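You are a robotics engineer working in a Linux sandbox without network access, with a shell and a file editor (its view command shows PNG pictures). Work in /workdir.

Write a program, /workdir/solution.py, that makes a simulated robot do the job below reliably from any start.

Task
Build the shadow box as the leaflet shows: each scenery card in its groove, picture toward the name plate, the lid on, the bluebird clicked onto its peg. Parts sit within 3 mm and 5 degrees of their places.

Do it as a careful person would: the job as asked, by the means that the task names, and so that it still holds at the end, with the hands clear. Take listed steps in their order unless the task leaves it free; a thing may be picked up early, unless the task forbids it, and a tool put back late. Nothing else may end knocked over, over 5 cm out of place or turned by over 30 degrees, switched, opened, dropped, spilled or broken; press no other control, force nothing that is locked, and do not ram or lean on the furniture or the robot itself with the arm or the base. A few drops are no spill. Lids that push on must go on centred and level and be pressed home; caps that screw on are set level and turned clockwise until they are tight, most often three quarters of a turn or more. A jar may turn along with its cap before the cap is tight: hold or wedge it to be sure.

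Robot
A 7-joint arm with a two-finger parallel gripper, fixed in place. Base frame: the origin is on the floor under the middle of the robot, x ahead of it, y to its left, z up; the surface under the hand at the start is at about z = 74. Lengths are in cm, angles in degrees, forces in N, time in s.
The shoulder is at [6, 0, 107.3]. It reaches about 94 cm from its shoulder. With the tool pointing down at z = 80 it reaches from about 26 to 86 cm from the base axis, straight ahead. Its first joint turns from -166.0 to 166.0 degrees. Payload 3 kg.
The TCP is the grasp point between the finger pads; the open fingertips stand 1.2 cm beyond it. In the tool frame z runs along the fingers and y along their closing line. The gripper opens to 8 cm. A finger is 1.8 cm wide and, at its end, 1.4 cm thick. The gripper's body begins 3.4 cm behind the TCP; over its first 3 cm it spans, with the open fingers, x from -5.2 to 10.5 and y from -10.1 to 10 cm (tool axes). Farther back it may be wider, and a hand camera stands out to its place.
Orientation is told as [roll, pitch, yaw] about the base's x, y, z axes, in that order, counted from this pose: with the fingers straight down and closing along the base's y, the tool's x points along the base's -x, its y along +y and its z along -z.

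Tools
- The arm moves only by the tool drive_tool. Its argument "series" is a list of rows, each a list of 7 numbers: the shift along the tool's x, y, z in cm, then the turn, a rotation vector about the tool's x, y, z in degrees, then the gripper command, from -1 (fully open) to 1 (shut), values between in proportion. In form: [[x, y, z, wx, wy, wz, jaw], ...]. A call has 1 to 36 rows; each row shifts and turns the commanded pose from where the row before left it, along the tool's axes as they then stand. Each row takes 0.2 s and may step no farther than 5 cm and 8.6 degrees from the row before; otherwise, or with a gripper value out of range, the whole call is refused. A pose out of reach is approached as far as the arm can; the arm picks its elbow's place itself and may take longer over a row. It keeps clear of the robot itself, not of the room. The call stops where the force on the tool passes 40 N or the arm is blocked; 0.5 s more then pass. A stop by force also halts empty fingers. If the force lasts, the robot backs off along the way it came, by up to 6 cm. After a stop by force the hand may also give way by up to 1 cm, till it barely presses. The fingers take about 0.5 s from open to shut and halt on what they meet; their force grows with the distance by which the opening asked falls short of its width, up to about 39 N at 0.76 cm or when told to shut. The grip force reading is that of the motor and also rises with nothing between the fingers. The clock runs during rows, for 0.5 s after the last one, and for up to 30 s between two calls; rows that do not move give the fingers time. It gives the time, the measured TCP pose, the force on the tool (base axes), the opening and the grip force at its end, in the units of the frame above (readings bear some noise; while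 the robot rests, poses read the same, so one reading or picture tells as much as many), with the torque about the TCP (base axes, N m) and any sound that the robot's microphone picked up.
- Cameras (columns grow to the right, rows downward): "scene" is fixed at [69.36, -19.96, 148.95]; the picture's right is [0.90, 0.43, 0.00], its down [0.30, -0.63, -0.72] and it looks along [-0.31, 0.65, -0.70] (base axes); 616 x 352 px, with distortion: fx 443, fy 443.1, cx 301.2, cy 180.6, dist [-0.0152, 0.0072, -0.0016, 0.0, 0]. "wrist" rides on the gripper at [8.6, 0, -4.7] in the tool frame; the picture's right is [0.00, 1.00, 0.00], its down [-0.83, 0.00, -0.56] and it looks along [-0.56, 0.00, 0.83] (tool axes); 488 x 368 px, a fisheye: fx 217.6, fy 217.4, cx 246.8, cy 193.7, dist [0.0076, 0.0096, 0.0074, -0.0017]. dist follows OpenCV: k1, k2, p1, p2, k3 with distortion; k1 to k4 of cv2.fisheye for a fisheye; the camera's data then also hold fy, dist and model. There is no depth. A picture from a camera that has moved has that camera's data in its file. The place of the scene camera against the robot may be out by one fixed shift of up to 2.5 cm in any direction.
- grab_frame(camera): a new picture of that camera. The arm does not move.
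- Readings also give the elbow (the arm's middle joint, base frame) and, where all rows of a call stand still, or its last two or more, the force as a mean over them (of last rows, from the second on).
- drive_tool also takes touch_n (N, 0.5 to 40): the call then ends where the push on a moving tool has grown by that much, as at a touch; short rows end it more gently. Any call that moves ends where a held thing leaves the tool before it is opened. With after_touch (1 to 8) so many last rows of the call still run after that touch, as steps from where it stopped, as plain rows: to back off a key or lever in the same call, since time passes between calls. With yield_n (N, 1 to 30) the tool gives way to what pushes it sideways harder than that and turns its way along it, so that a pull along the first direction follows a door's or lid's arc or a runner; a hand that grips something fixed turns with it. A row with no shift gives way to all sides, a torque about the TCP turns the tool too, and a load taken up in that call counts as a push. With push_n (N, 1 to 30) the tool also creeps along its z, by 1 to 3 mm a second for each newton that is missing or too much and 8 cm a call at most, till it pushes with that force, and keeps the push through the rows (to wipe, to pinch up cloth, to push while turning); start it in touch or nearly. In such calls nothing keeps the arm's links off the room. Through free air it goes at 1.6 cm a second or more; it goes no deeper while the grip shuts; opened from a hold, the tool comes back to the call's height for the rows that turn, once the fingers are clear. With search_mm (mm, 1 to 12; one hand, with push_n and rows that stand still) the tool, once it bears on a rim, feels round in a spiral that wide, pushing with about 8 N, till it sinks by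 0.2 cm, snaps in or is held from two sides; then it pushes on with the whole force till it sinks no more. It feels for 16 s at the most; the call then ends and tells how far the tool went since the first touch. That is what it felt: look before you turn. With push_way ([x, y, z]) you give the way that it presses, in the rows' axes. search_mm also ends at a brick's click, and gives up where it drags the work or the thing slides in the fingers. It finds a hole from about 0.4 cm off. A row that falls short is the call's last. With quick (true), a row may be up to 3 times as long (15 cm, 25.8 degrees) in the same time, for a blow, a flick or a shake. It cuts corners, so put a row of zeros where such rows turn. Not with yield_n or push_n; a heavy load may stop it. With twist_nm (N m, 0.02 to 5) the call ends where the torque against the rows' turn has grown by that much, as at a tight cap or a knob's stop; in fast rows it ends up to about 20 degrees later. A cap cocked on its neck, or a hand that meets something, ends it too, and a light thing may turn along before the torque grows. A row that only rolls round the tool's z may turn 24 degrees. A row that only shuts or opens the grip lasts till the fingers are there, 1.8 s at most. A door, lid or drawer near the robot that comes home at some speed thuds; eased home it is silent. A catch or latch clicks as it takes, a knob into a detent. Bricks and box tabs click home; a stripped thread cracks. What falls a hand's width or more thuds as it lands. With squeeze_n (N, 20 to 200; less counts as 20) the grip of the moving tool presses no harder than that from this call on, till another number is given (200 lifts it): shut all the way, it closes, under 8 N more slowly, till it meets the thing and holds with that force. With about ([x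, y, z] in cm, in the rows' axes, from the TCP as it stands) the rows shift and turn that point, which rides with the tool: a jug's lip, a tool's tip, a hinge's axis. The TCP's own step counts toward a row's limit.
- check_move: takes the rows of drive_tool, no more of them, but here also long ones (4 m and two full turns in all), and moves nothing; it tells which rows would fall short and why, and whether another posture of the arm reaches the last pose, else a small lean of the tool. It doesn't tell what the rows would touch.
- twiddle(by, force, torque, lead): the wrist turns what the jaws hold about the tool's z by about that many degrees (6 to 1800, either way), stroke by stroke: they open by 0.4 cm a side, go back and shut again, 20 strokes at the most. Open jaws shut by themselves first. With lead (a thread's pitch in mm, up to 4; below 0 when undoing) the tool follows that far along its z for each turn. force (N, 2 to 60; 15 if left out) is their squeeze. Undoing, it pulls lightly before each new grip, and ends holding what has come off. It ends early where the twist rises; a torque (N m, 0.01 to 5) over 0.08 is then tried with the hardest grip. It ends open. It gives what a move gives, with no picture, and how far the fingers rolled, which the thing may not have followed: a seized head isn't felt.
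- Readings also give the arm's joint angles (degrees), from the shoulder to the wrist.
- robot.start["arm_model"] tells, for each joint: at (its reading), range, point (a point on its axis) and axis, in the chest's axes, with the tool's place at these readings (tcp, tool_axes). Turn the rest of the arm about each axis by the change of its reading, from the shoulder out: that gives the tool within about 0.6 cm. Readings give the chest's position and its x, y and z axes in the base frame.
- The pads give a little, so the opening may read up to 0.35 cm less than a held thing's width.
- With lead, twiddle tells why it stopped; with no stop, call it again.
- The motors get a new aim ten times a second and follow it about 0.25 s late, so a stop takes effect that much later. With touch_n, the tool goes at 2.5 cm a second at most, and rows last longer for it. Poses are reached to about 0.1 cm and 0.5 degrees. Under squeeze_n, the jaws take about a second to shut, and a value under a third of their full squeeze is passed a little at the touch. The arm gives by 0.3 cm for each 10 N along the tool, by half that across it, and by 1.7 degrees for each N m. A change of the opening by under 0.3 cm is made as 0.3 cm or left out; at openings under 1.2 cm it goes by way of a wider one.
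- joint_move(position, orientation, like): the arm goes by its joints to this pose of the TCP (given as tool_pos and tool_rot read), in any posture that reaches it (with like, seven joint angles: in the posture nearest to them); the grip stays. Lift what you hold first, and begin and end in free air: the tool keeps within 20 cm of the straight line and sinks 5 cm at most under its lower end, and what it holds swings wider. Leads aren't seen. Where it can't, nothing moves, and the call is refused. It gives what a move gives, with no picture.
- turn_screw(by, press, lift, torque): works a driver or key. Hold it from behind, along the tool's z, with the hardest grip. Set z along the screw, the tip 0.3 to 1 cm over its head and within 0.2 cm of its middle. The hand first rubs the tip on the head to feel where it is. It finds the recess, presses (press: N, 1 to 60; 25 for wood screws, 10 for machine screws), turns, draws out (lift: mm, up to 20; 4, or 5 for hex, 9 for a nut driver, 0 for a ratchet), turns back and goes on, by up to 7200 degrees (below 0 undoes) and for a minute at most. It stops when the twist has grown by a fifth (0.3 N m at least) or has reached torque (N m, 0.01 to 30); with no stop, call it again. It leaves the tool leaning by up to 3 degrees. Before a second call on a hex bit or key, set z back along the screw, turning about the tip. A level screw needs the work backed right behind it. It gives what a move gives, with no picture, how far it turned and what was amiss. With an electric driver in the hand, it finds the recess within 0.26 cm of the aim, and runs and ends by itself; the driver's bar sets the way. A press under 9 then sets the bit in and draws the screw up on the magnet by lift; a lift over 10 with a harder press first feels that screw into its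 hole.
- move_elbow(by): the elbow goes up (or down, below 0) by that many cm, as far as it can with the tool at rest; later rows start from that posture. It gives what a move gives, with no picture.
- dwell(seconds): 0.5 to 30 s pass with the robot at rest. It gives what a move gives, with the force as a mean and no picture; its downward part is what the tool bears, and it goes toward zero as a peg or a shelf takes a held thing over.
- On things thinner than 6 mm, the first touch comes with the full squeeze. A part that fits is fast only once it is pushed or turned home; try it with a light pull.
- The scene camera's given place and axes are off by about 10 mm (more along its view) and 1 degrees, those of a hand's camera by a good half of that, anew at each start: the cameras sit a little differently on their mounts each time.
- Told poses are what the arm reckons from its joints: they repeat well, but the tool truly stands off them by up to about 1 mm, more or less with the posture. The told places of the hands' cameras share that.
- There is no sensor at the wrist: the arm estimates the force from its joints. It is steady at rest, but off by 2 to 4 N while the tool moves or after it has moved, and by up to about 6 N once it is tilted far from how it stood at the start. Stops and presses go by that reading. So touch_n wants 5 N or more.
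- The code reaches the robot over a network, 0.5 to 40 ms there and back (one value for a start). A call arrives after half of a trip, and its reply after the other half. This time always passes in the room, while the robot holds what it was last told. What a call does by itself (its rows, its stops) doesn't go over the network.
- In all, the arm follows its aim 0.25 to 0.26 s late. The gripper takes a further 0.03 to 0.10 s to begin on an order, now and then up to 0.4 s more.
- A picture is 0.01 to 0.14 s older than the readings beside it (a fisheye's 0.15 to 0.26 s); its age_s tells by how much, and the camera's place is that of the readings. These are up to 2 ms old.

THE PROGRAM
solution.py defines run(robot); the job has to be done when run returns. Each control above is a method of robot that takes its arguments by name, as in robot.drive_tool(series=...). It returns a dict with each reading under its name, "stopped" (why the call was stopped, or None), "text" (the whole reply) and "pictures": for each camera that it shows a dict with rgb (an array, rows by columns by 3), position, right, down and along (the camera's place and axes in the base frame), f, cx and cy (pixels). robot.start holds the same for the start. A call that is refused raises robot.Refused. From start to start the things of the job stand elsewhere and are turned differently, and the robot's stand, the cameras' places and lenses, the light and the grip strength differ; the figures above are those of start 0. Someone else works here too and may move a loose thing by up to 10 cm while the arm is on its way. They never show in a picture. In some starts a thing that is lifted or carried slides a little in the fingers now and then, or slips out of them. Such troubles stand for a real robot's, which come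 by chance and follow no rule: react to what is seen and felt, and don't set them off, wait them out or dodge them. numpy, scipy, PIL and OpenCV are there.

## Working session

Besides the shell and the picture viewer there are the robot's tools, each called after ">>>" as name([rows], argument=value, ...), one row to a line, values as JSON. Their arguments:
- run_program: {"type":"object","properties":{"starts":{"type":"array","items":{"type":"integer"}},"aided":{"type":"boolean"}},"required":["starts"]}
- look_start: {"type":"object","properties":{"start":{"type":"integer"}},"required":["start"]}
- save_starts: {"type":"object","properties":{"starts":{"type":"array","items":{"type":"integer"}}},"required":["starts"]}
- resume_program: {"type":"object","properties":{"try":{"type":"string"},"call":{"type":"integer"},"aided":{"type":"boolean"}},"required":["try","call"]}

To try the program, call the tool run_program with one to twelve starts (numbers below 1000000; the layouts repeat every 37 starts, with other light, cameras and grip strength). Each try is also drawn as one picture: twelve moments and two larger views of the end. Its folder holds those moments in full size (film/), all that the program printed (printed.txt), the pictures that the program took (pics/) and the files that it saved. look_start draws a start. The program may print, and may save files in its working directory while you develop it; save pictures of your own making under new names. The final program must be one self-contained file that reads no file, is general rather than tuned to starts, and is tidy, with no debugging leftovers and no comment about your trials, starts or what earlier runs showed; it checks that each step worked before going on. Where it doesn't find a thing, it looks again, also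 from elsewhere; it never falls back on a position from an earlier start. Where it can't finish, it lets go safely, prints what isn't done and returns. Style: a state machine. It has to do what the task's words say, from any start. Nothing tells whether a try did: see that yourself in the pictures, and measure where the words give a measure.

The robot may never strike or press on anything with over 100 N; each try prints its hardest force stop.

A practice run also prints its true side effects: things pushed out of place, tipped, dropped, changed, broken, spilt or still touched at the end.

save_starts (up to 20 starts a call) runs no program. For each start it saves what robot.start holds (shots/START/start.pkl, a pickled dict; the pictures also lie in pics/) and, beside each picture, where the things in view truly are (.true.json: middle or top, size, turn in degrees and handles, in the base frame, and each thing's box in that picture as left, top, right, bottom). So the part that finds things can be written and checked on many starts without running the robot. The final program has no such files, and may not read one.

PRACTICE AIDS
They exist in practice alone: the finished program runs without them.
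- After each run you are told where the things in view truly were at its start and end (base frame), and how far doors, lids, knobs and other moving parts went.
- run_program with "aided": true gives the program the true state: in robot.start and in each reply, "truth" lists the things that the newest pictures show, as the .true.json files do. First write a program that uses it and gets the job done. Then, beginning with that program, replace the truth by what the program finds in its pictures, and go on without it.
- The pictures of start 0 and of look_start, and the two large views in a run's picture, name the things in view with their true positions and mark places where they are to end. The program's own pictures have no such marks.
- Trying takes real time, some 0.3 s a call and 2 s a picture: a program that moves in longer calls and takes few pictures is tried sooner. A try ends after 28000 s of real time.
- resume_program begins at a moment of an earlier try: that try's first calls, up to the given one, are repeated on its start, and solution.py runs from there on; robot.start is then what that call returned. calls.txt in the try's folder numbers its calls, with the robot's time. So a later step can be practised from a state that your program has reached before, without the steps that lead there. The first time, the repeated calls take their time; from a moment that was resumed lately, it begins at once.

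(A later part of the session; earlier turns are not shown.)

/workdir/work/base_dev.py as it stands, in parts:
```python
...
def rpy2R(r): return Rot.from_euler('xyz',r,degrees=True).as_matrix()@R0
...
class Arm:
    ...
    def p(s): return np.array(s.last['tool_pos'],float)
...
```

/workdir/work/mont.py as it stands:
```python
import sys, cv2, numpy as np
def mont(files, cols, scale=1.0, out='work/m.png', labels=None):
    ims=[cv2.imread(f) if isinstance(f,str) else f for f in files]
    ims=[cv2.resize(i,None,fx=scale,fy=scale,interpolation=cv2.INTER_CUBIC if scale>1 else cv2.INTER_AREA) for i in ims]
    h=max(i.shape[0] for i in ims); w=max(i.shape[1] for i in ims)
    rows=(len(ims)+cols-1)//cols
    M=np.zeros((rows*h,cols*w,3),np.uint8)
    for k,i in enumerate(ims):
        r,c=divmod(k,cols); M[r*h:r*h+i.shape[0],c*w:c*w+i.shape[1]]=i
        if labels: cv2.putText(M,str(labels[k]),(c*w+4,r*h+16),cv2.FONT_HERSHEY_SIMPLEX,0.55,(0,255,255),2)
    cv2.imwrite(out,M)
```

View /workdir/work/a.png

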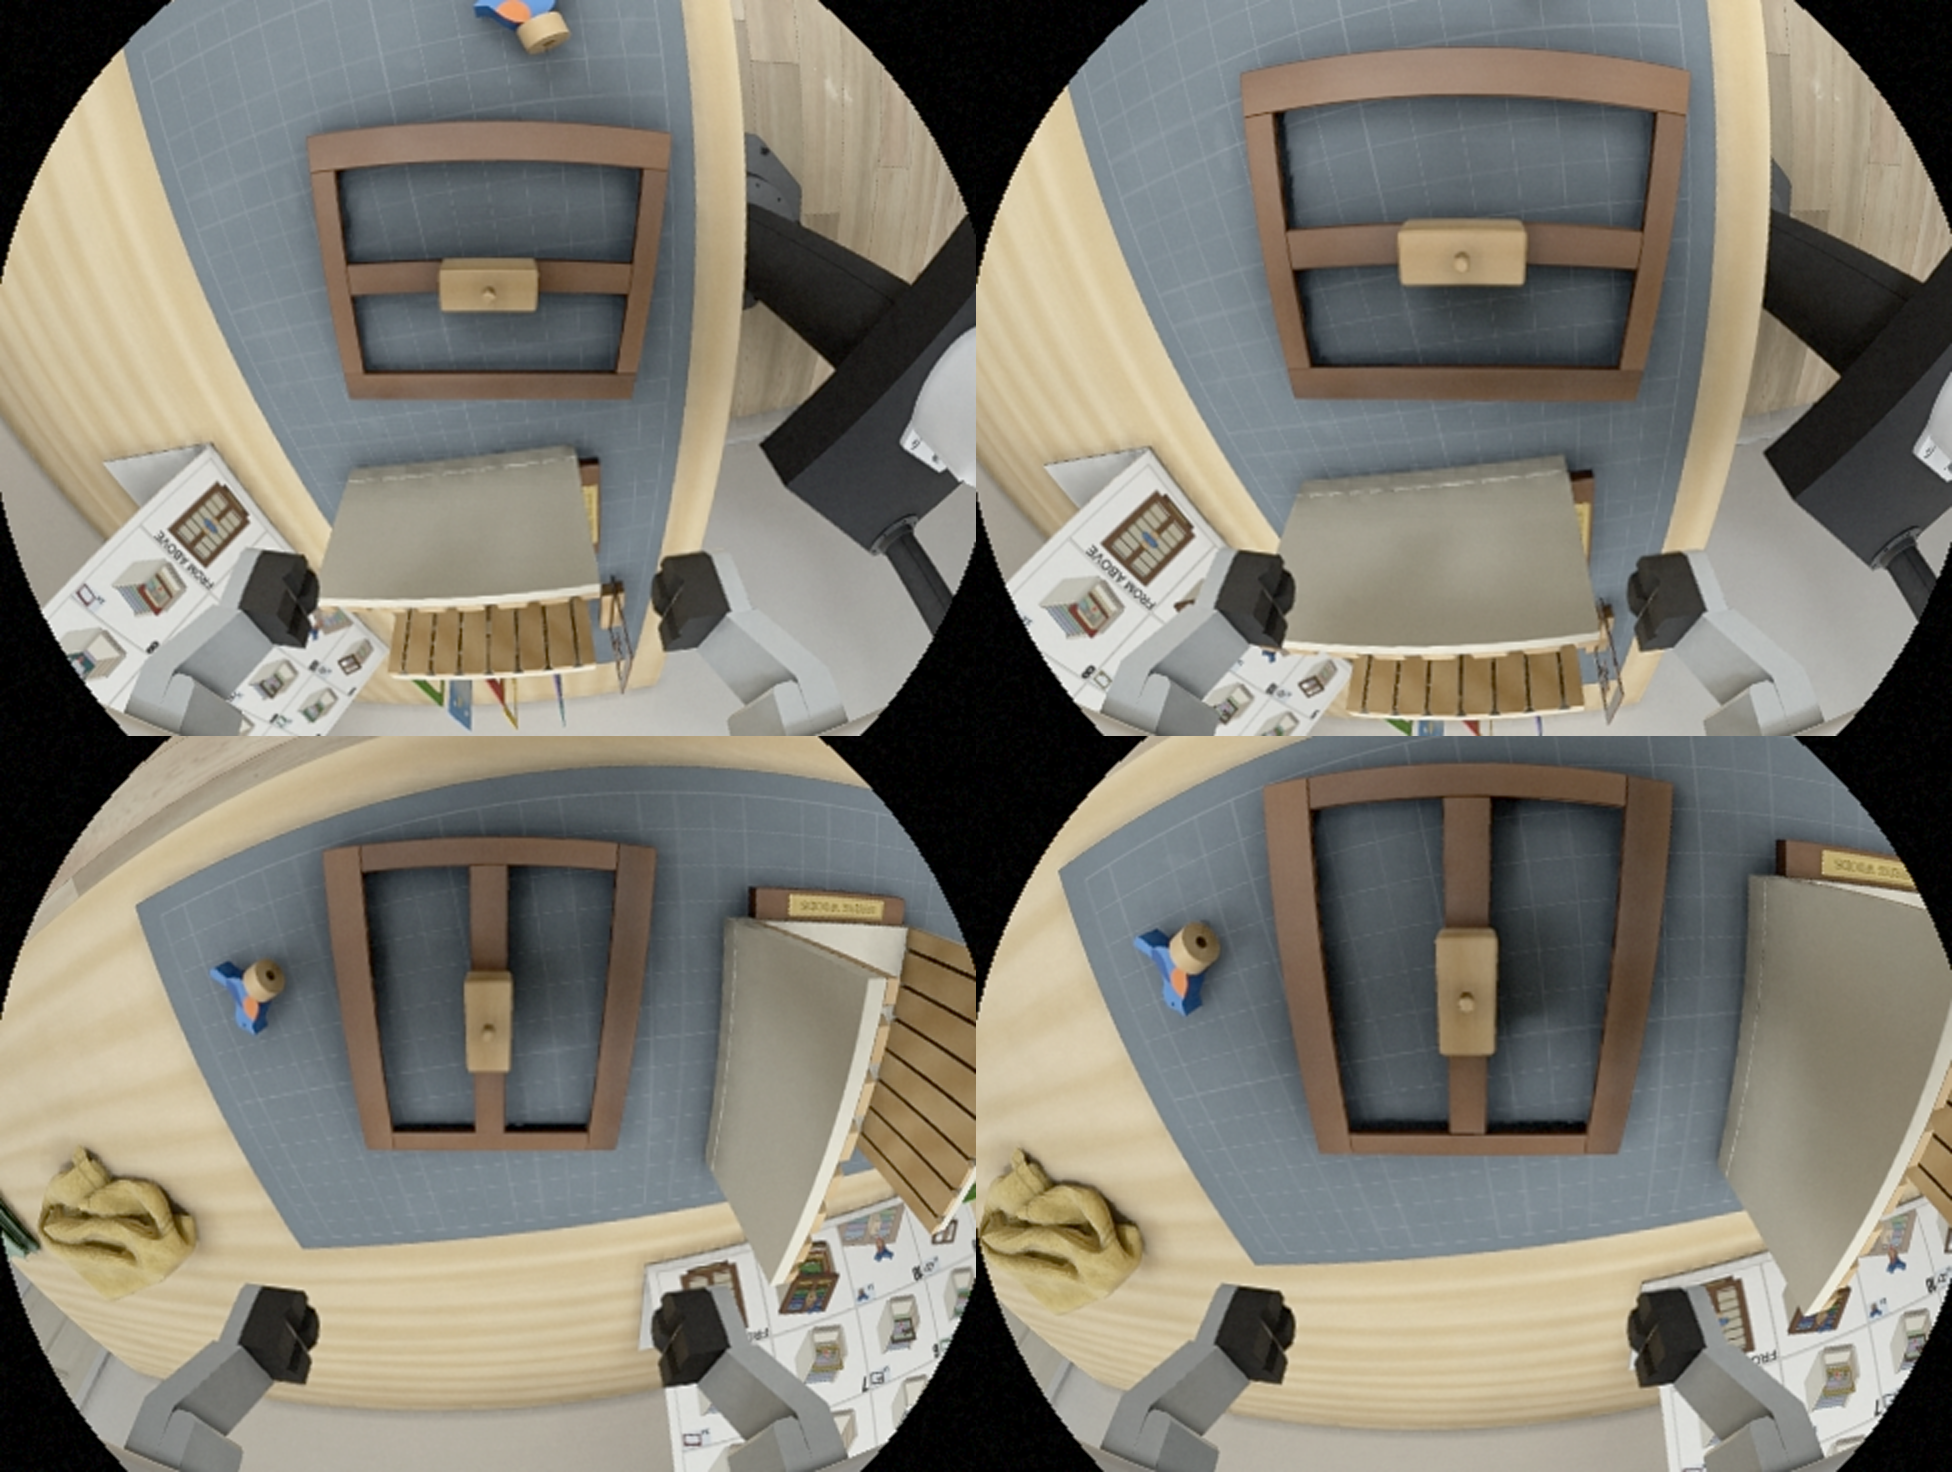

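View /workdir/work/b.png

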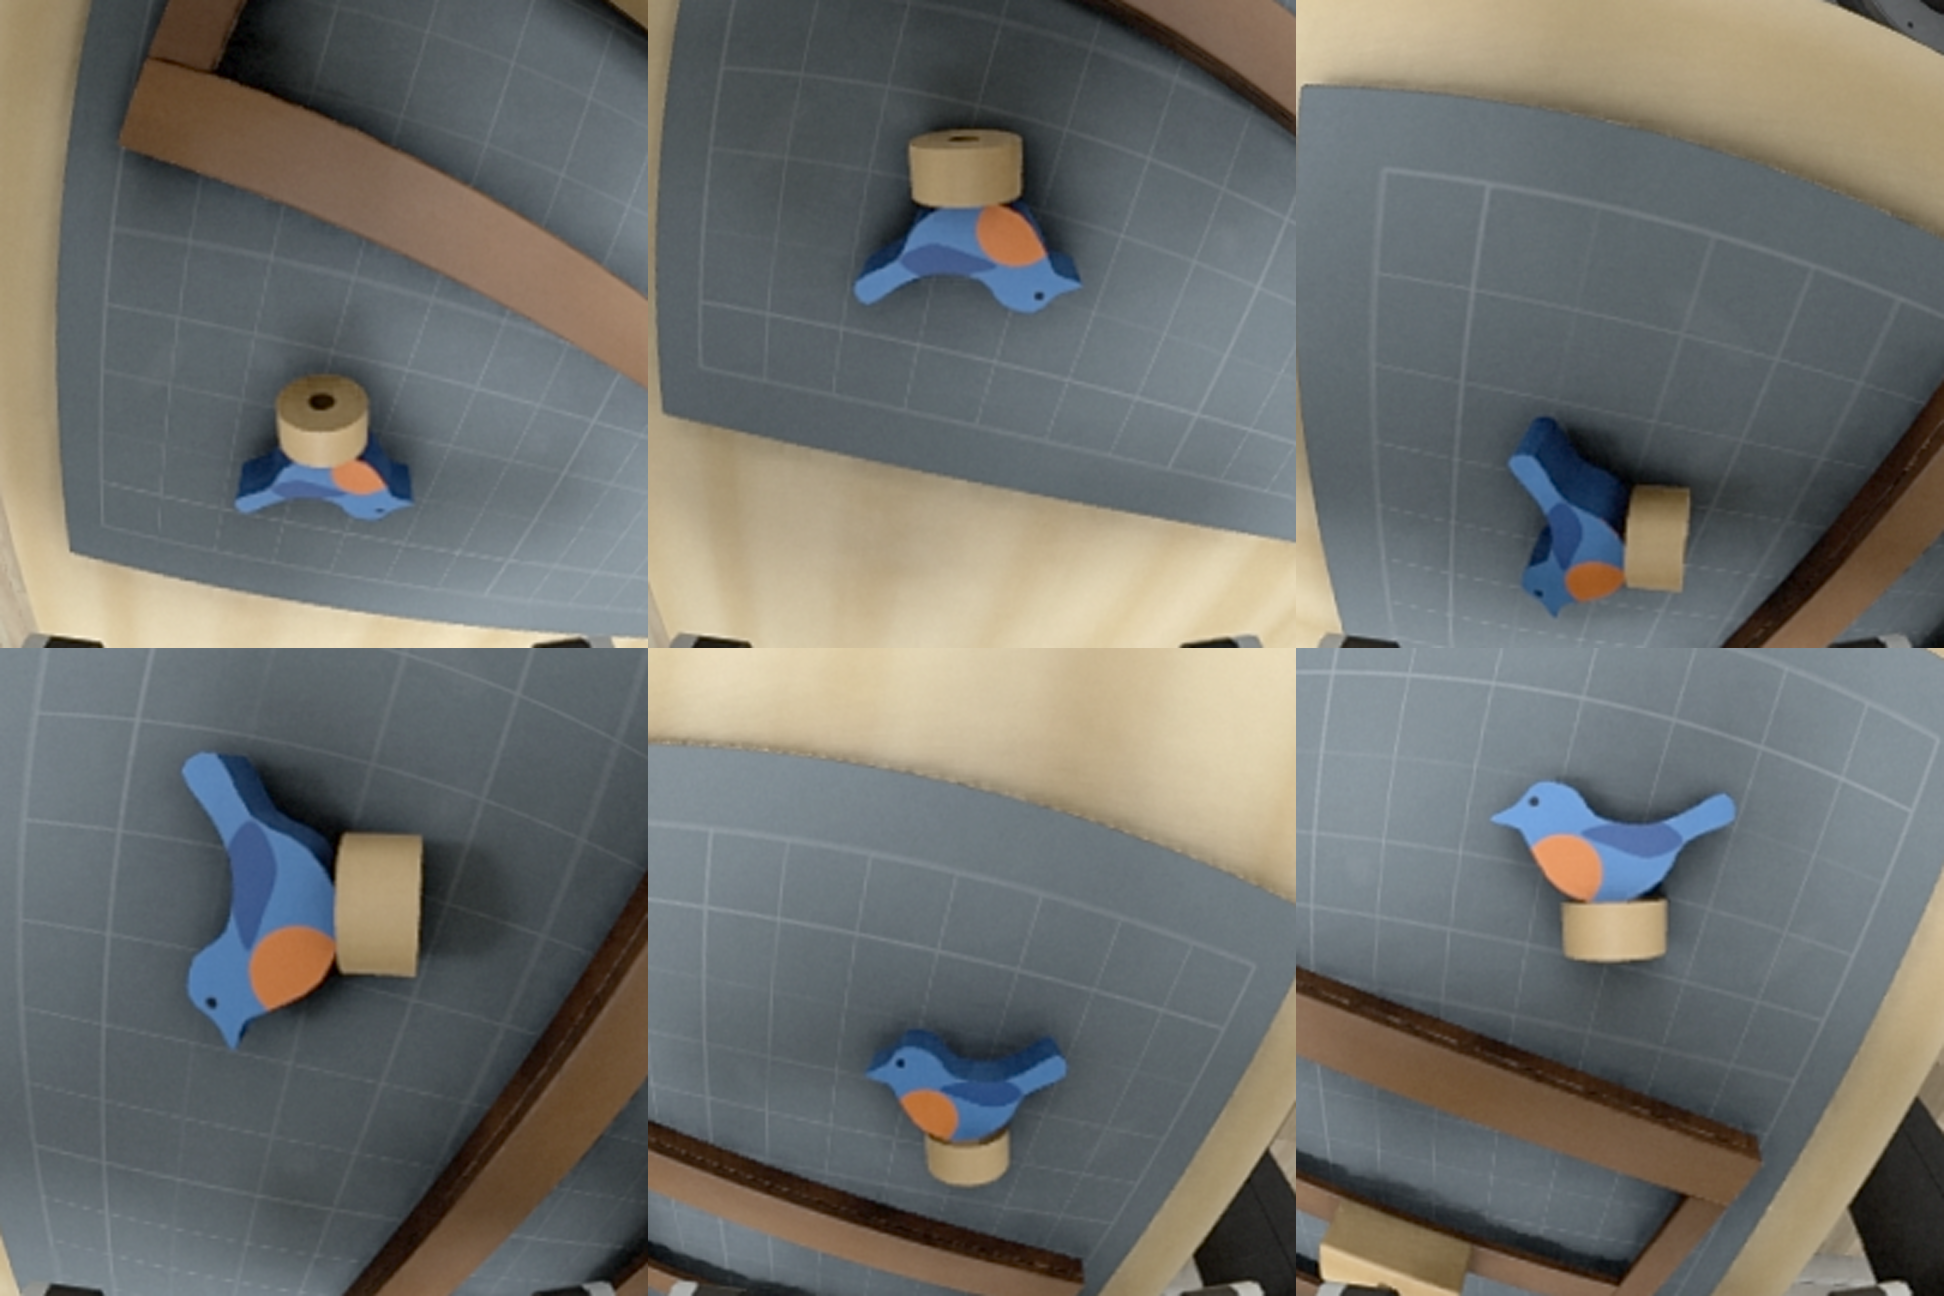

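```bash
cd /workdir
python3 - <<'E'
import pickle,numpy as np,sys
sys.path.insert(0,'work')
from base_dev import *
import json,glob
for i in range(0,12):
    s=pickle.load(open(f'shots/{i}/start.pkl','rb')); w=s['pictures']['wrist']; am=s['arm_model']
    Rc=np.array([w['right'],w['down'],w['along']]).T
    Rt=np.array(am['tool_axes']).T
    R=rpy2R(s['tool_rot'])
    print((Rt.T@(w['position']-s['tool_pos'])).round(3),np.degrees(Rot.from_matrix(Rt.T@Rc).as_euler('zyx')).round(3),np.degrees(Rot.from_matrix(R.T@Rc).as_euler('zyx')).round(3), (np.array(am['tcp'])+s['chest position']-s['tool_pos']).round(2))
E
```

```text
[ 8.571 -0.039 -4.757] [ 9.0056e+01 -3.4213e+01  2.2000e-02] [ 9.0036e+01 -3.4195e+01  3.3000e-02] [ 0.01 -0.02 -0.01]
[ 8.605e+00  5.000e-03 -4.751e+00] [ 8.9922e+01 -3.4237e+01 -5.0000e-03] [ 8.9931e+01 -3.4280e+01 -3.7000e-02] [ 0.01  0.01 -0.02]
[ 8.559 -0.061 -4.772] [ 89.922 -34.205  -0.108] [ 89.894 -34.216  -0.167] [-0.01 -0.02  0.  ]
[ 8.61  -0.029 -4.76 ] [ 9.0035e+01 -3.4167e+01  1.1000e-02] [ 9.0021e+01 -3.4167e+01  9.0000e-03] [-0.02  0.01 -0.01]
[ 8.589 -0.069 -4.763] [ 9.0001e+01 -3.4178e+01 -1.5000e-02] [ 9.0025e+01 -3.4195e+01  1.0000e-02] [ 0.   -0.01  0.  ]
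[ 8.569  0.029 -4.743] [ 89.922 -34.162  -0.094] [ 89.936 -34.179  -0.098] [ 0.    0.01 -0.04]
[ 8.494 -0.019 -4.682] [ 9.0001e+01 -3.4120e+01 -7.6000e-02] [ 9.0070e+01 -3.4168e+01 -2.6000e-02] [0.04 0.   0.01]
[ 8.539 -0.02  -4.713] [ 8.9987e+01 -3.4146e+01 -8.7000e-02] [ 89.931 -34.164  -0.153] [-0.05 -0.   -0.01]
[ 8.530e+00 -1.000e-03 -4.751e+00] [ 8.9958e+01 -3.4236e+01 -3.9000e-02] [ 8.9972e+01 -3.4241e+01 -4.3000e-02] [-0.01  0.01  0.01]
[ 8.622  0.034 -4.776] [ 9.0073e+01 -3.4138e+01  7.5000e-02] [ 9.0025e+01 -3.4110e+01  7.1000e-02] [ 0.    0.01 -0.01]
[ 8.58 -0.03 -4.77] [ 9.0002e+01 -3.4125e+01 -6.0000e-03] [ 8.9988e+01 -3.4125e+01  9.0000e-03] [-0.01 -0.01  0.03]
[ 8.572  0.051 -4.776] [ 9.0028e+01 -3.4203e+01 -7.3000e-02] [ 89.991 -34.175  -0.106] [ 0.    0.02 -0.02]
```

```bash
cd /workdir; mkdir -p src; cat > src/10_geom.py <<'E'
import cv2
import numpy as np
from scipy.spatial.transform import Rotation

# ---------------------------------------------------------------- geometry (cm, degrees)

DOWN = np.diag([-1.0, 1.0, -1.0])  # the tool's axes at roll = pitch = yaw = 0


def rotation(vector):
    return Rotation.from_rotvec(np.asarray(vector, float), degrees=True).as_matrix()


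def rotation_vector(matrix):
    return Rotation.from_matrix(matrix).as_rotvec(degrees=True)


def pose(place=(0, 0, 0), axes=np.eye(3)):
    out = np.eye(4)
    out[:3, :3], out[:3, 3] = axes, place
    return out


def shift(x=0.0, y=0.0, z=0.0):
    return pose((x, y, z))


def turn(x=0.0, y=0.0, z=0.0):
    return pose(axes=rotation((x, y, z)))


def flat(x, y, z, yaw):
    return shift(x, y, z) @ turn(z=yaw)


def nudge(six):
    return pose(six[:3], rotation(six[3:]))


def inverse(T):
    return pose(-T[:3, :3].T @ T[:3, 3], T[:3, :3].T)


def apply(T, points):
    return np.asarray(points, float) @ T[:3, :3].T + T[:3, 3]


def difference(A, B):
    """Pose B seen from pose A, as a shift and a rotation vector."""
    D = inverse(A) @ B
    return np.r_[D[:3, 3], rotation_vector(D[:3, :3])]


def yaw_of(T):
    return np.degrees(np.arctan2(T[1, 0], T[0, 0]))


def lean_of(T):
    return np.degrees(np.arccos(np.clip(T[2, 2], -1, 1)))


def wrap(angle):
    return (angle + 180) % 360 - 180


def norm(v):
    return float(np.linalg.norm(v))


FLIP = pose(axes=DOWN)

E
cat > src/20_view.py <<'E'

# ---------------------------------------------------------------- cameras


class View:
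    """One picture, with its lens and the told pose of its camera."""

    def __init__(self, picture, width=8.0):
        axes = np.array([picture["right"], picture["down"], picture["along"]], float).T
        self.told = pose(picture["position"], Rotation.from_matrix(axes).as_matrix())
        self.focal = np.array([picture["f"], picture.get("fy", picture["f"])], float)
        self.centre = np.array([picture["cx"], picture["cy"]], float)
        self.dist = np.array(picture.get("dist", np.zeros(5)), float)
        self.fisheye = picture.get("model") == "fisheye"
        self.rgb = np.asarray(picture["rgb"])[:, :, :3].astype(np.float32)
        self.width = width
        self.mount = np.eye(4)

    @property
    def camera(self):
        return self.told @ self.mount

    def lens(self, local):
        """Pixels of points given in the camera's axes."""
        x, y, z = local[..., 0], local[..., 1], local[..., 2]
        k = self.dist
        if self.fisheye:
            r = np.maximum(np.hypot(x, y), 1e-9)
            t = np.minimum(np.arctan2(r, z), 1.5)
            s = t * t
            scale = t * (1 + s * (k[0] + s * (k[1] + s * (k[2] + s * k[3])))) / r
            a, b = x * scale, y * scale
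        else:
            z = np.maximum(z, 1e-3)
            x, y = np.clip(x / z, -3, 3), np.clip(y / z, -3, 3)
            s = x * x + y * y
            scale = 1 + s * (k[0] + s * (k[1] + s * k[4]))
            a = x * scale + 2 * k[2] * x * y + k[3] * (s + 2 * x * x)
            b = y * scale + k[2] * (s + 2 * y * y) + 2 * k[3] * x * y
        return np.stack([a, b], -1) * self.focal + self.centre

    def pixels(self, points):
        return self.lens(apply(inverse(self.camera), points))

    def rays(self, pixels):
        """Unit directions, in the base frame, of the rays through these pixels."""
        pixels = np.asarray(pixels, float)
        aim = (pixels - self.centre) / self.focal
        guess = aim.copy()
        for _ in range(8):
            if self.fisheye:
                t = np.maximum(np.linalg.norm(guess, axis=-1, keepdims=True), 1e-9)
                local = np.concatenate([guess / t * np.sin(t), np.cos(t)], -1)
            else:
                local = np.concatenate([guess, np.ones_like(guess[..., :1])], -1)
            guess = guess + aim - (self.lens(local) - self.centre) / self.focal
        local /= np.linalg.norm(local, axis=-1, keepdims=True)
        return local @ self.camera[:3, :3].T

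    def on_level(self, pixels, z):
        rays, eye = self.rays(pixels), self.camera[:3, 3]
        return eye + rays * ((z - eye[2]) / np.minimum(rays[..., 2], -1e-3))[..., None]

    def inside(self, pixels, margin=3):
        rows, columns = self.rgb.shape[:2]
        u, v = pixels[..., 0], pixels[..., 1]
        ok = (u > margin) & (u < columns - 1 - margin) & (v > margin) & (v < rows - 1 - margin)
        if self.fisheye:
            ok &= np.linalg.norm((pixels - self.centre) / self.focal, axis=-1) < 1.09
        return ok

    def sample(self, pixels, image=None):
        image = self.rgb if image is None else image
        spots = np.asarray(pixels, np.float32).reshape(-1, 2)
        count = len(spots)
        spots = np.pad(spots, ((0, 512 - count % 512), (0, 0))).reshape(-1, 512, 2)
        values = cv2.remap(image, spots, None, cv2.INTER_LINEAR, borderMode=cv2.BORDER_REPLICATE)
        return values.reshape(-1, *image.shape[2:])[:count].reshape(*np.shape(pixels)[:-1], *image.shape[2:])

E
cat > work/rect.py <<'E'
import sys,pickle; sys.path.insert(0,'work')
exec(open('src/10_geom.py').read()); exec(open('src/20_view.py').read())
from mont import mont
def rect(v,T,xr,yr,ppc=40,grid=1):
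    xs=np.arange(xr[0],xr[1],1/ppc); ys=np.arange(yr[1],yr[0],-1/ppc)
    X,Y=np.meshgrid(xs,ys); P=apply(T,np.stack([X,Y,0*X],-1))
    im=v.sample(v.pixels(P))[:,:,::-1]; im=(255*(im/255)**0.7).astype(np.uint8).copy()
    if grid:
        for x in range(int(np.ceil(xr[0])),int(xr[1])+1,grid):
            for y in range(int(np.ceil(yr[0])),int(yr[1])+1,grid):
                cv2.circle(im,(int(round((x-xr[0])*ppc)),int(round((yr[1]-y)*ppc))),2 if x and y else 3,(0,0,255) if x and y else (255,0,0),-1)
    return im
if __name__=='__main__':
    S=pickle.load(open('runs/005_start15/shots.pkl','rb'))
    V=[View(s) for s in S if s['tag']=='frame']
    T=flat(40,38.7,86.6,-47)
    mont([rect(V[1],T,(-9,9),(-10,11),50),rect(V[4],T,(-9,9),(-10,11),50)],2,1,'work/a.png')
E
python3 work/rect.py
```

```text
(no output)
```

View /workdir/work/a.png

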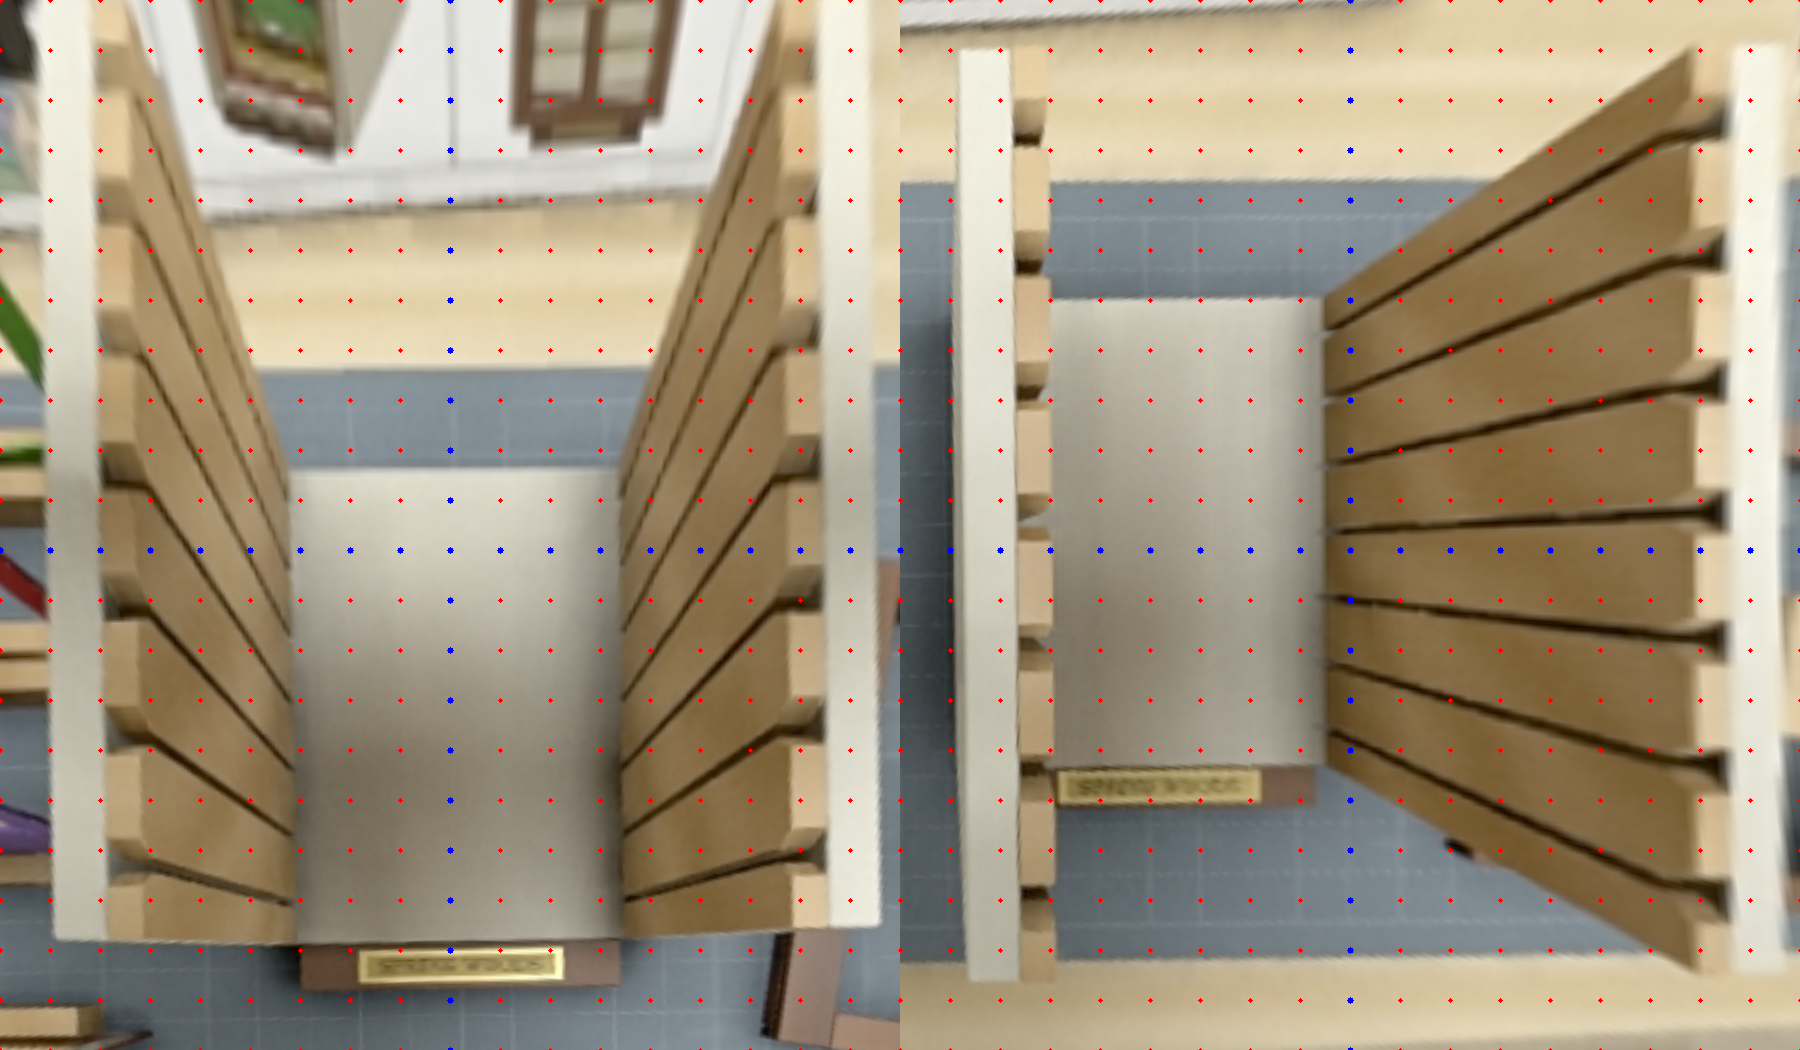

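```bash
cd /workdir; cat > src/30_shape.py <<'E'

# ---------------------------------------------------------------- shapes


class Solid:
    """A convex prism: a polygon drawn out along one axis."""

    def __init__(self, polygon, axis, low, high, colour=None):
        polygon = np.asarray(polygon, float)
        n = len(polygon)
        self.colour = colour
        self.corners = np.vstack([np.insert(polygon, axis, level, axis=1) for level in (low, high)])
        step = np.roll(polygon, -1, 0) - polygon
        outward = np.c_[step[:, 1], -step[:, 0]] / np.linalg.norm(step, axis=1)[:, None]
        outward *= np.sign(np.sum(outward * (polygon - polygon.mean(0)), 1))[:, None]
        self.normals = np.vstack([np.insert(outward, axis, 0, axis=1), -np.eye(3)[axis], np.eye(3)[axis]])
        self.offsets = np.r_[np.sum(outward * polygon, 1), -low, high]
        i, j = np.arange(n), (np.arange(n) + 1) % n
        self.edges = np.r_[np.c_[i, j], np.c_[i + n, j + n], np.c_[j, j + n]]
        self.faces = np.r_[np.c_[i, 0 * i + n], np.c_[i, 0 * i + n + 1], np.c_[i, j]]

    def span(self, eye, offsets):
        """Where the lines eye + t * offsets enter and leave the solid."""
        slope = offsets @ self.normals.T
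        slope = np.where(np.abs(slope) < 1e-9, 1e-9, slope)
        t = (self.offsets - self.normals @ eye) / slope
        return np.where(slope < 0, t, -np.inf).max(-1), np.where(slope > 0, t, np.inf).min(-1)


def box(x, y, z, colour=None):
    x, y, z = sorted(x), sorted(y), sorted(z)
    return Solid([(x[0], y[0]), (x[1], y[0]), (x[1], y[1]), (x[0], y[1])], 2, z[0], z[1], colour)


def cylinder(radius, low, high, colour=None, sides=32):
    angles = np.linspace(0, 2 * np.pi, sides, endpoint=False)
    return Solid(radius * np.c_[np.cos(angles), np.sin(angles)], 2, low, high, colour)


def hidden(solids, eye, points, slack=0.03):
    """Which of the points lie behind or in one of the solids, seen from the eye."""
    offsets = points - eye
    length = np.linalg.norm(offsets, axis=-1)
    out = np.zeros(length.shape, bool)
    for solid in solids:
        enter, leave = solid.span(eye, offsets)
        out |= (np.minimum(leave, 1) - np.maximum(enter, 0)) * length > slack
    return out


class Shape:
    """A thing made of solids, with spots along its edges to be matched in pictures."""

    def __init__(self, solids, spacing=0.4, keep=None, counts=None):
        self.solids = solids
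        starts = np.vstack([s.corners[s.edges[:, 0]] for s in solids])
        steps = np.vstack([s.corners[s.edges[:, 1]] for s in solids]) - starts
        sides = np.vstack([s.normals[s.faces] for s in solids])
        lengths = np.linalg.norm(steps, axis=1)
        self.counts = np.maximum(1, np.round(lengths / spacing)).astype(int) if counts is None else counts
        edge = np.repeat(np.arange(len(starts)), self.counts)
        along = np.concatenate([(np.arange(n) + 0.5) / n for n in self.counts])
        self.spots = starts[edge] + steps[edge] * along[:, None]
        self.tangents = (steps / lengths[:, None])[edge]
        self.sides = sides[edge]
        self.sharp = np.sum(self.sides[:, 0] * self.sides[:, 1], 1) < 0.85
        self.usable = np.ones(len(edge), bool) if keep is None else keep(self.spots)
        owner = np.repeat(np.arange(len(solids)), [len(s.edges) for s in solids])[edge]
        self.usable &= ~self.seams(owner)

    def seams(self, owner):
        """Spots where two solids of one colour join flush, so that no edge shows."""
        out = np.zeros(len(owner), bool)
        colours = np.array([str(s.colour) for s in self.solids])[owner]
        for index, solid in enumerate(self.solids):
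            level = self.spots @ solid.normals.T - solid.offsets
            flush = (np.abs(level) < 1e-3) & (np.max(self.sides @ solid.normals.T, 1) > 0.999)
            beyond = self.spots + 0.02 * self.sides.sum(1)
            near = (level.max(1) < 1e-3) & (np.sum(beyond @ solid.normals.T - solid.offsets > 0, 1) <= 1)
            out |= near & flush.any(1) & (owner != index) & (colours == str(solid.colour))
        return out

    def visible(self, eye):
        """Indices of the spots that show as edges from the eye (in the shape's axes)."""
        facing = np.einsum("nij,nj->ni", self.sides, eye - self.spots) > 0
        index = np.flatnonzero(self.usable & facing.any(1) & (self.sharp | ~facing.all(1)))
        return index[~hidden(self.solids, eye, self.spots[index])]

E
cat > work/fitdev.py <<'E'
import sys,pickle; sys.path.insert(0,'work')
for f in ('10_geom','20_view','30_shape'): exec(open(f'src/{f}.py').read())
from mont import mont
def grip_mask(v,uv):
    return (uv[:,1]<268)|((np.abs(uv[:,0]-244)<75)&(uv[:,1]<330))
def search(v,uv,nrm,r,floor=4.0):
    s=np.arange(-r-1,r+1.01,0.5); tan=np.c_[-nrm[:,1],nrm[:,0]]
    prof=sum(v.sample(uv[:,None]+nrm[:,None]*s[None,:,None]+tan[:,None]*t) for t in (-1,0,1))/3
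    g=np.linalg.norm(prof[:,2:]-prof[:,:-2],axis=-1); s=s[1:-1]
    peak=(g[:,1:-1]>=g[:,:-2])&(g[:,1:-1]>g[:,2:])&(g[:,1:-1]>floor)
    sc=np.where(peak,np.minimum(g[:,1:-1],40)*np.exp(-0.5*(s[1:-1]/(0.7*r))**2),0)
    k=sc.argmax(1)+1; i=np.arange(len(k))
    a,b,c=g[i,k-1],g[i,k],g[i,k+1]
    off=s[k]+0.5*0.5*(a-c)/np.minimum(a-2*b+c,-1e-6)
    return off,sc.max(1)>0,b
def fit(groups,x0,prior,build,ranges,verbose=True,maskf=grip_mask):
    """groups: list of (view, key). build(x,counts)-> dict key->(shape,T), mount"""
    x=np.array(x0,float); x0=x.copy(); prior=np.array(prior,float)
    for r in ranges:
        objs,mount=build(x,None); obs=[]
        cnt={k:o[0].counts for k,o in objs.items()}
        for v,key in groups:
            sh,T=objs[key]; v.mount=mount if v.fisheye else np.eye(4)
            idx=sh.visible(apply(inverse(T),v.camera[:3,3]))
            P=apply(T,sh.spots[idx]); uv=v.pixels(P); t=v.pixels(apply(T,sh.spots[idx]+0.02*sh.tangents[idx]))-uv
            t/=np.linalg.norm(t,axis=1)[:,None]+1e-9; n=np.c_[-t[:,1],t[:,0]]
            ok=v.inside(uv)&maskf(v,uv); idx,uv,n=idx[ok],uv[ok],n[ok]
            off,ok,g=search(v,uv,n,r)
            obs.append((v,key,idx[ok],(uv+n*off[:,None])[ok],n[ok],np.minimum(g[ok]/20,1)))
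        def res(x):
            objs,mount=build(x,cnt); out=[]
            for v,key,idx,q,n,w in obs:
                sh,T=objs[key]; v.mount=mount
                out.append(np.sum((v.pixels(apply(T,sh.spots[idx]))-q)*n,1))
            return np.concatenate(out)
        W=np.concatenate([o[5] for o in obs])
        r0=res(x); J=np.stack([(res(x+1e-3*e)-r0)/1e-3 for e in np.eye(len(x))],1)
        d=np.zeros(len(x))
        for _ in range(8):
            e=r0+J@d; w=W/(1+(e/max(0.35,r/5))**2)
            H=J.T@(J*w[:,None])+np.diag(1/prior**2); d=-np.linalg.solve(H,J.T@(w*r0)+(x-x0)/prior**2)
        x=x+d; e=res(x)
        if verbose: print('r',r,'n',len(e),'med',np.median(np.abs(e)).round(3),'in.5',np.mean(np.abs(e)<0.5).round(2))
    return x,np.sqrt(np.diag(np.linalg.inv(H))),obs,e
def draw(v,items,scale=3,crop=None,gamma=0.7):
    im=(255*(v.rgb[:,:,::-1]/255)**gamma).astype(np.uint8); im=cv2.resize(im,None,fx=scale,fy=scale,interpolation=cv2.INTER_CUBIC)
    for sh,T in items:
        idx=sh.visible(apply(inverse(T),v.camera[:3,3]))
        for u in v.pixels(apply(T,sh.spots[idx])):
            cv2.circle(im,tuple(np.round(((u+0.5)*scale-0.5)*8).astype(int)),8,(0,0,255),-1,cv2.LINE_AA,3)
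    if crop: im=im[crop[1]*scale:crop[3]*scale,crop[0]*scale:crop[2]*scale]
    return im
E
cat > work/m_frame.py <<'E'
exec(open('work/fitdev.py').read())
D=dict(xo=7.6,xi=6.6,xr=5.95,L=8.6,H=11.7,Hr=11.7,fl=0.9,pitch=2.32,g=0.17,cy=0.25,cz=0.5,px=6.0,pl=1.8,ph=0.9,bx=3.8,b0=0.25,b1=1.55)
def frame_shape(d,counts=None):
    S=[box((-d['xi'],d['xi']),(-d['L'],d['L']),(0,d['fl']),'floor'),box((-d['px'],d['px']),(-d['L']-d['pl'],-d['L']),(0,d['ph']),'dark'),
       box((-d['bx'],d['bx']),(-d['L']-d['b1'],-d['L']-d['b0']),(0.1,d['ph']+0.02),'brass')]
    G=(np.arange(7)-3)*d['pitch']
    for s in (-1,1):
        S.append(box((s*d['xi'],s*d['xo']),(-d['L'],d['L']),(0,d['H']),'floor'))
        for k in range(8):
            H=d['Hr']
            left=[(-d['L'],H),(-d['L'],d['fl'])] if k==0 else [(G[k-1]+d['g']+d['cy'],H),(G[k-1]+d['g'],H-d['cz']),(G[k-1]+d['g'],d['fl'])]
            right=[(d['L'],d['fl']),(d['L'],H)] if k==7 else [(G[k]-d['g'],d['fl']),(G[k]-d['g'],H-d['cz']),(G[k]-d['g']-d['cy'],H)]
            S.append(Solid(left+right,0,*sorted((s*d['xr'],s*d['xi'])),'wood'))
    return Shape(S,0.3,counts=counts,keep=lambda p:p[:,2]>0.05)
if __name__=='__main__':
    S=pickle.load(open('runs/005_start15/shots.pkl','rb'))
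    V=[View(s) for s in S if s['tag']=='frame']
    T0=flat(40,38.7,74.9,-47)@shift(y=0.9)
    sh=frame_shape(D)
    def b0(x,c): return {'f':(sh,T0@flat(x[0],x[1],x[2],x[3]))},nudge(x[4:10])
    x0=np.zeros(10); x0[4:7]=[0,-0.4,0.65]
    x,sd,obs,e=fit([(v,'f') for v in V],x0,[1,1,.01,2,.6,.6,.6,.6,.6,.6],b0,[10,8,6,4,3,2,2]); print(x.round(3))
    K=[k for k in D if k not in('xo',)]
    def b1(x,c): return {'f':(frame_shape({**D,**dict(zip(K,x[10:]))},c and c['f']),T0@flat(x[0],x[1],x[2],x[3]))},nudge(x[4:10])
    x,sd,obs,e=fit([(v,'f') for v in V],np.r_[x,[D[k] for k in K]],[1,1,.01,2,.6,.6,.6,.6,.6,.6]+[0.3]*len(K),b1,[4,3,3,2,2,1.5,1.5])
    print(x[:10].round(3),sd[:10].round(3)); print({k:(round(float(a),3),round(float(s),3)) for k,a,s in zip(K,x[10:],sd[10:])})
    o,m=b1(x,None)
    mont([draw(V[i],[o['f']],3,(70,0,420,300)) for i in (1,5)],2,0.9,'work/a.png')
E
time python3 work/m_frame.py
```

```text
r 10 n 11490 med 1.07 in.5 0.25
r 8 n 11450 med 0.847 in.5 0.3
r 6 n 11489 med 0.819 in.5 0.33
r 4 n 11475 med 0.78 in.5 0.35
r 3 n 11373 med 0.737 in.5 0.36
r 2 n 10895 med 0.651 in.5 0.4
r 2 n 10908 med 0.646 in.5 0.4
[-0.103 -0.031 -0.     0.072  0.403 -0.492  0.821 -0.113 -0.394  0.431]
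r 4 n 11474 med 0.543 in.5 0.47
r 3 n 10386 med 0.479 in.5 0.52
r 3 n 10362 med 0.473 in.5 0.53
r 2 n 10478 med 0.442 in.5 0.55
r 2 n 10490 med 0.428 in.5 0.56
r 1.5 n 10267 med 0.4 in.5 0.59
r 1.5 n 10248 med 0.396 in.5 0.59
[-0.077 -0.101 -0.001 -0.165  0.376 -0.713  0.983 -0.23  -0.502  0.536] [0.003 0.003 0.01  0.043 0.007 0.081 0.119 0.02  0.021 0.041]
{'xi': (6.644, 0.005), 'xr': (5.916, 0.004), 'L': (8.546, 0.006), 'H': (11.336, 0.144), 'Hr': (11.415, 0.144), 'fl': (1.339, 0.145), 'pitch': (2.382, 0.002), 'g': (0.142, 0.002), 'cy': (0.271, 0.007), 'cz': (0.408, 0.016), 'px': (5.925, 0.029), 'pl': (1.547, 0.018), 'ph': (0.814, 0.147), 'bx': (3.798, 0.029), 'b0': (0.344, 0.016), 'b1': (1.526, 0.019)}
real	0m8.064s
user	0m8.905s
sys	0m0.066s
```

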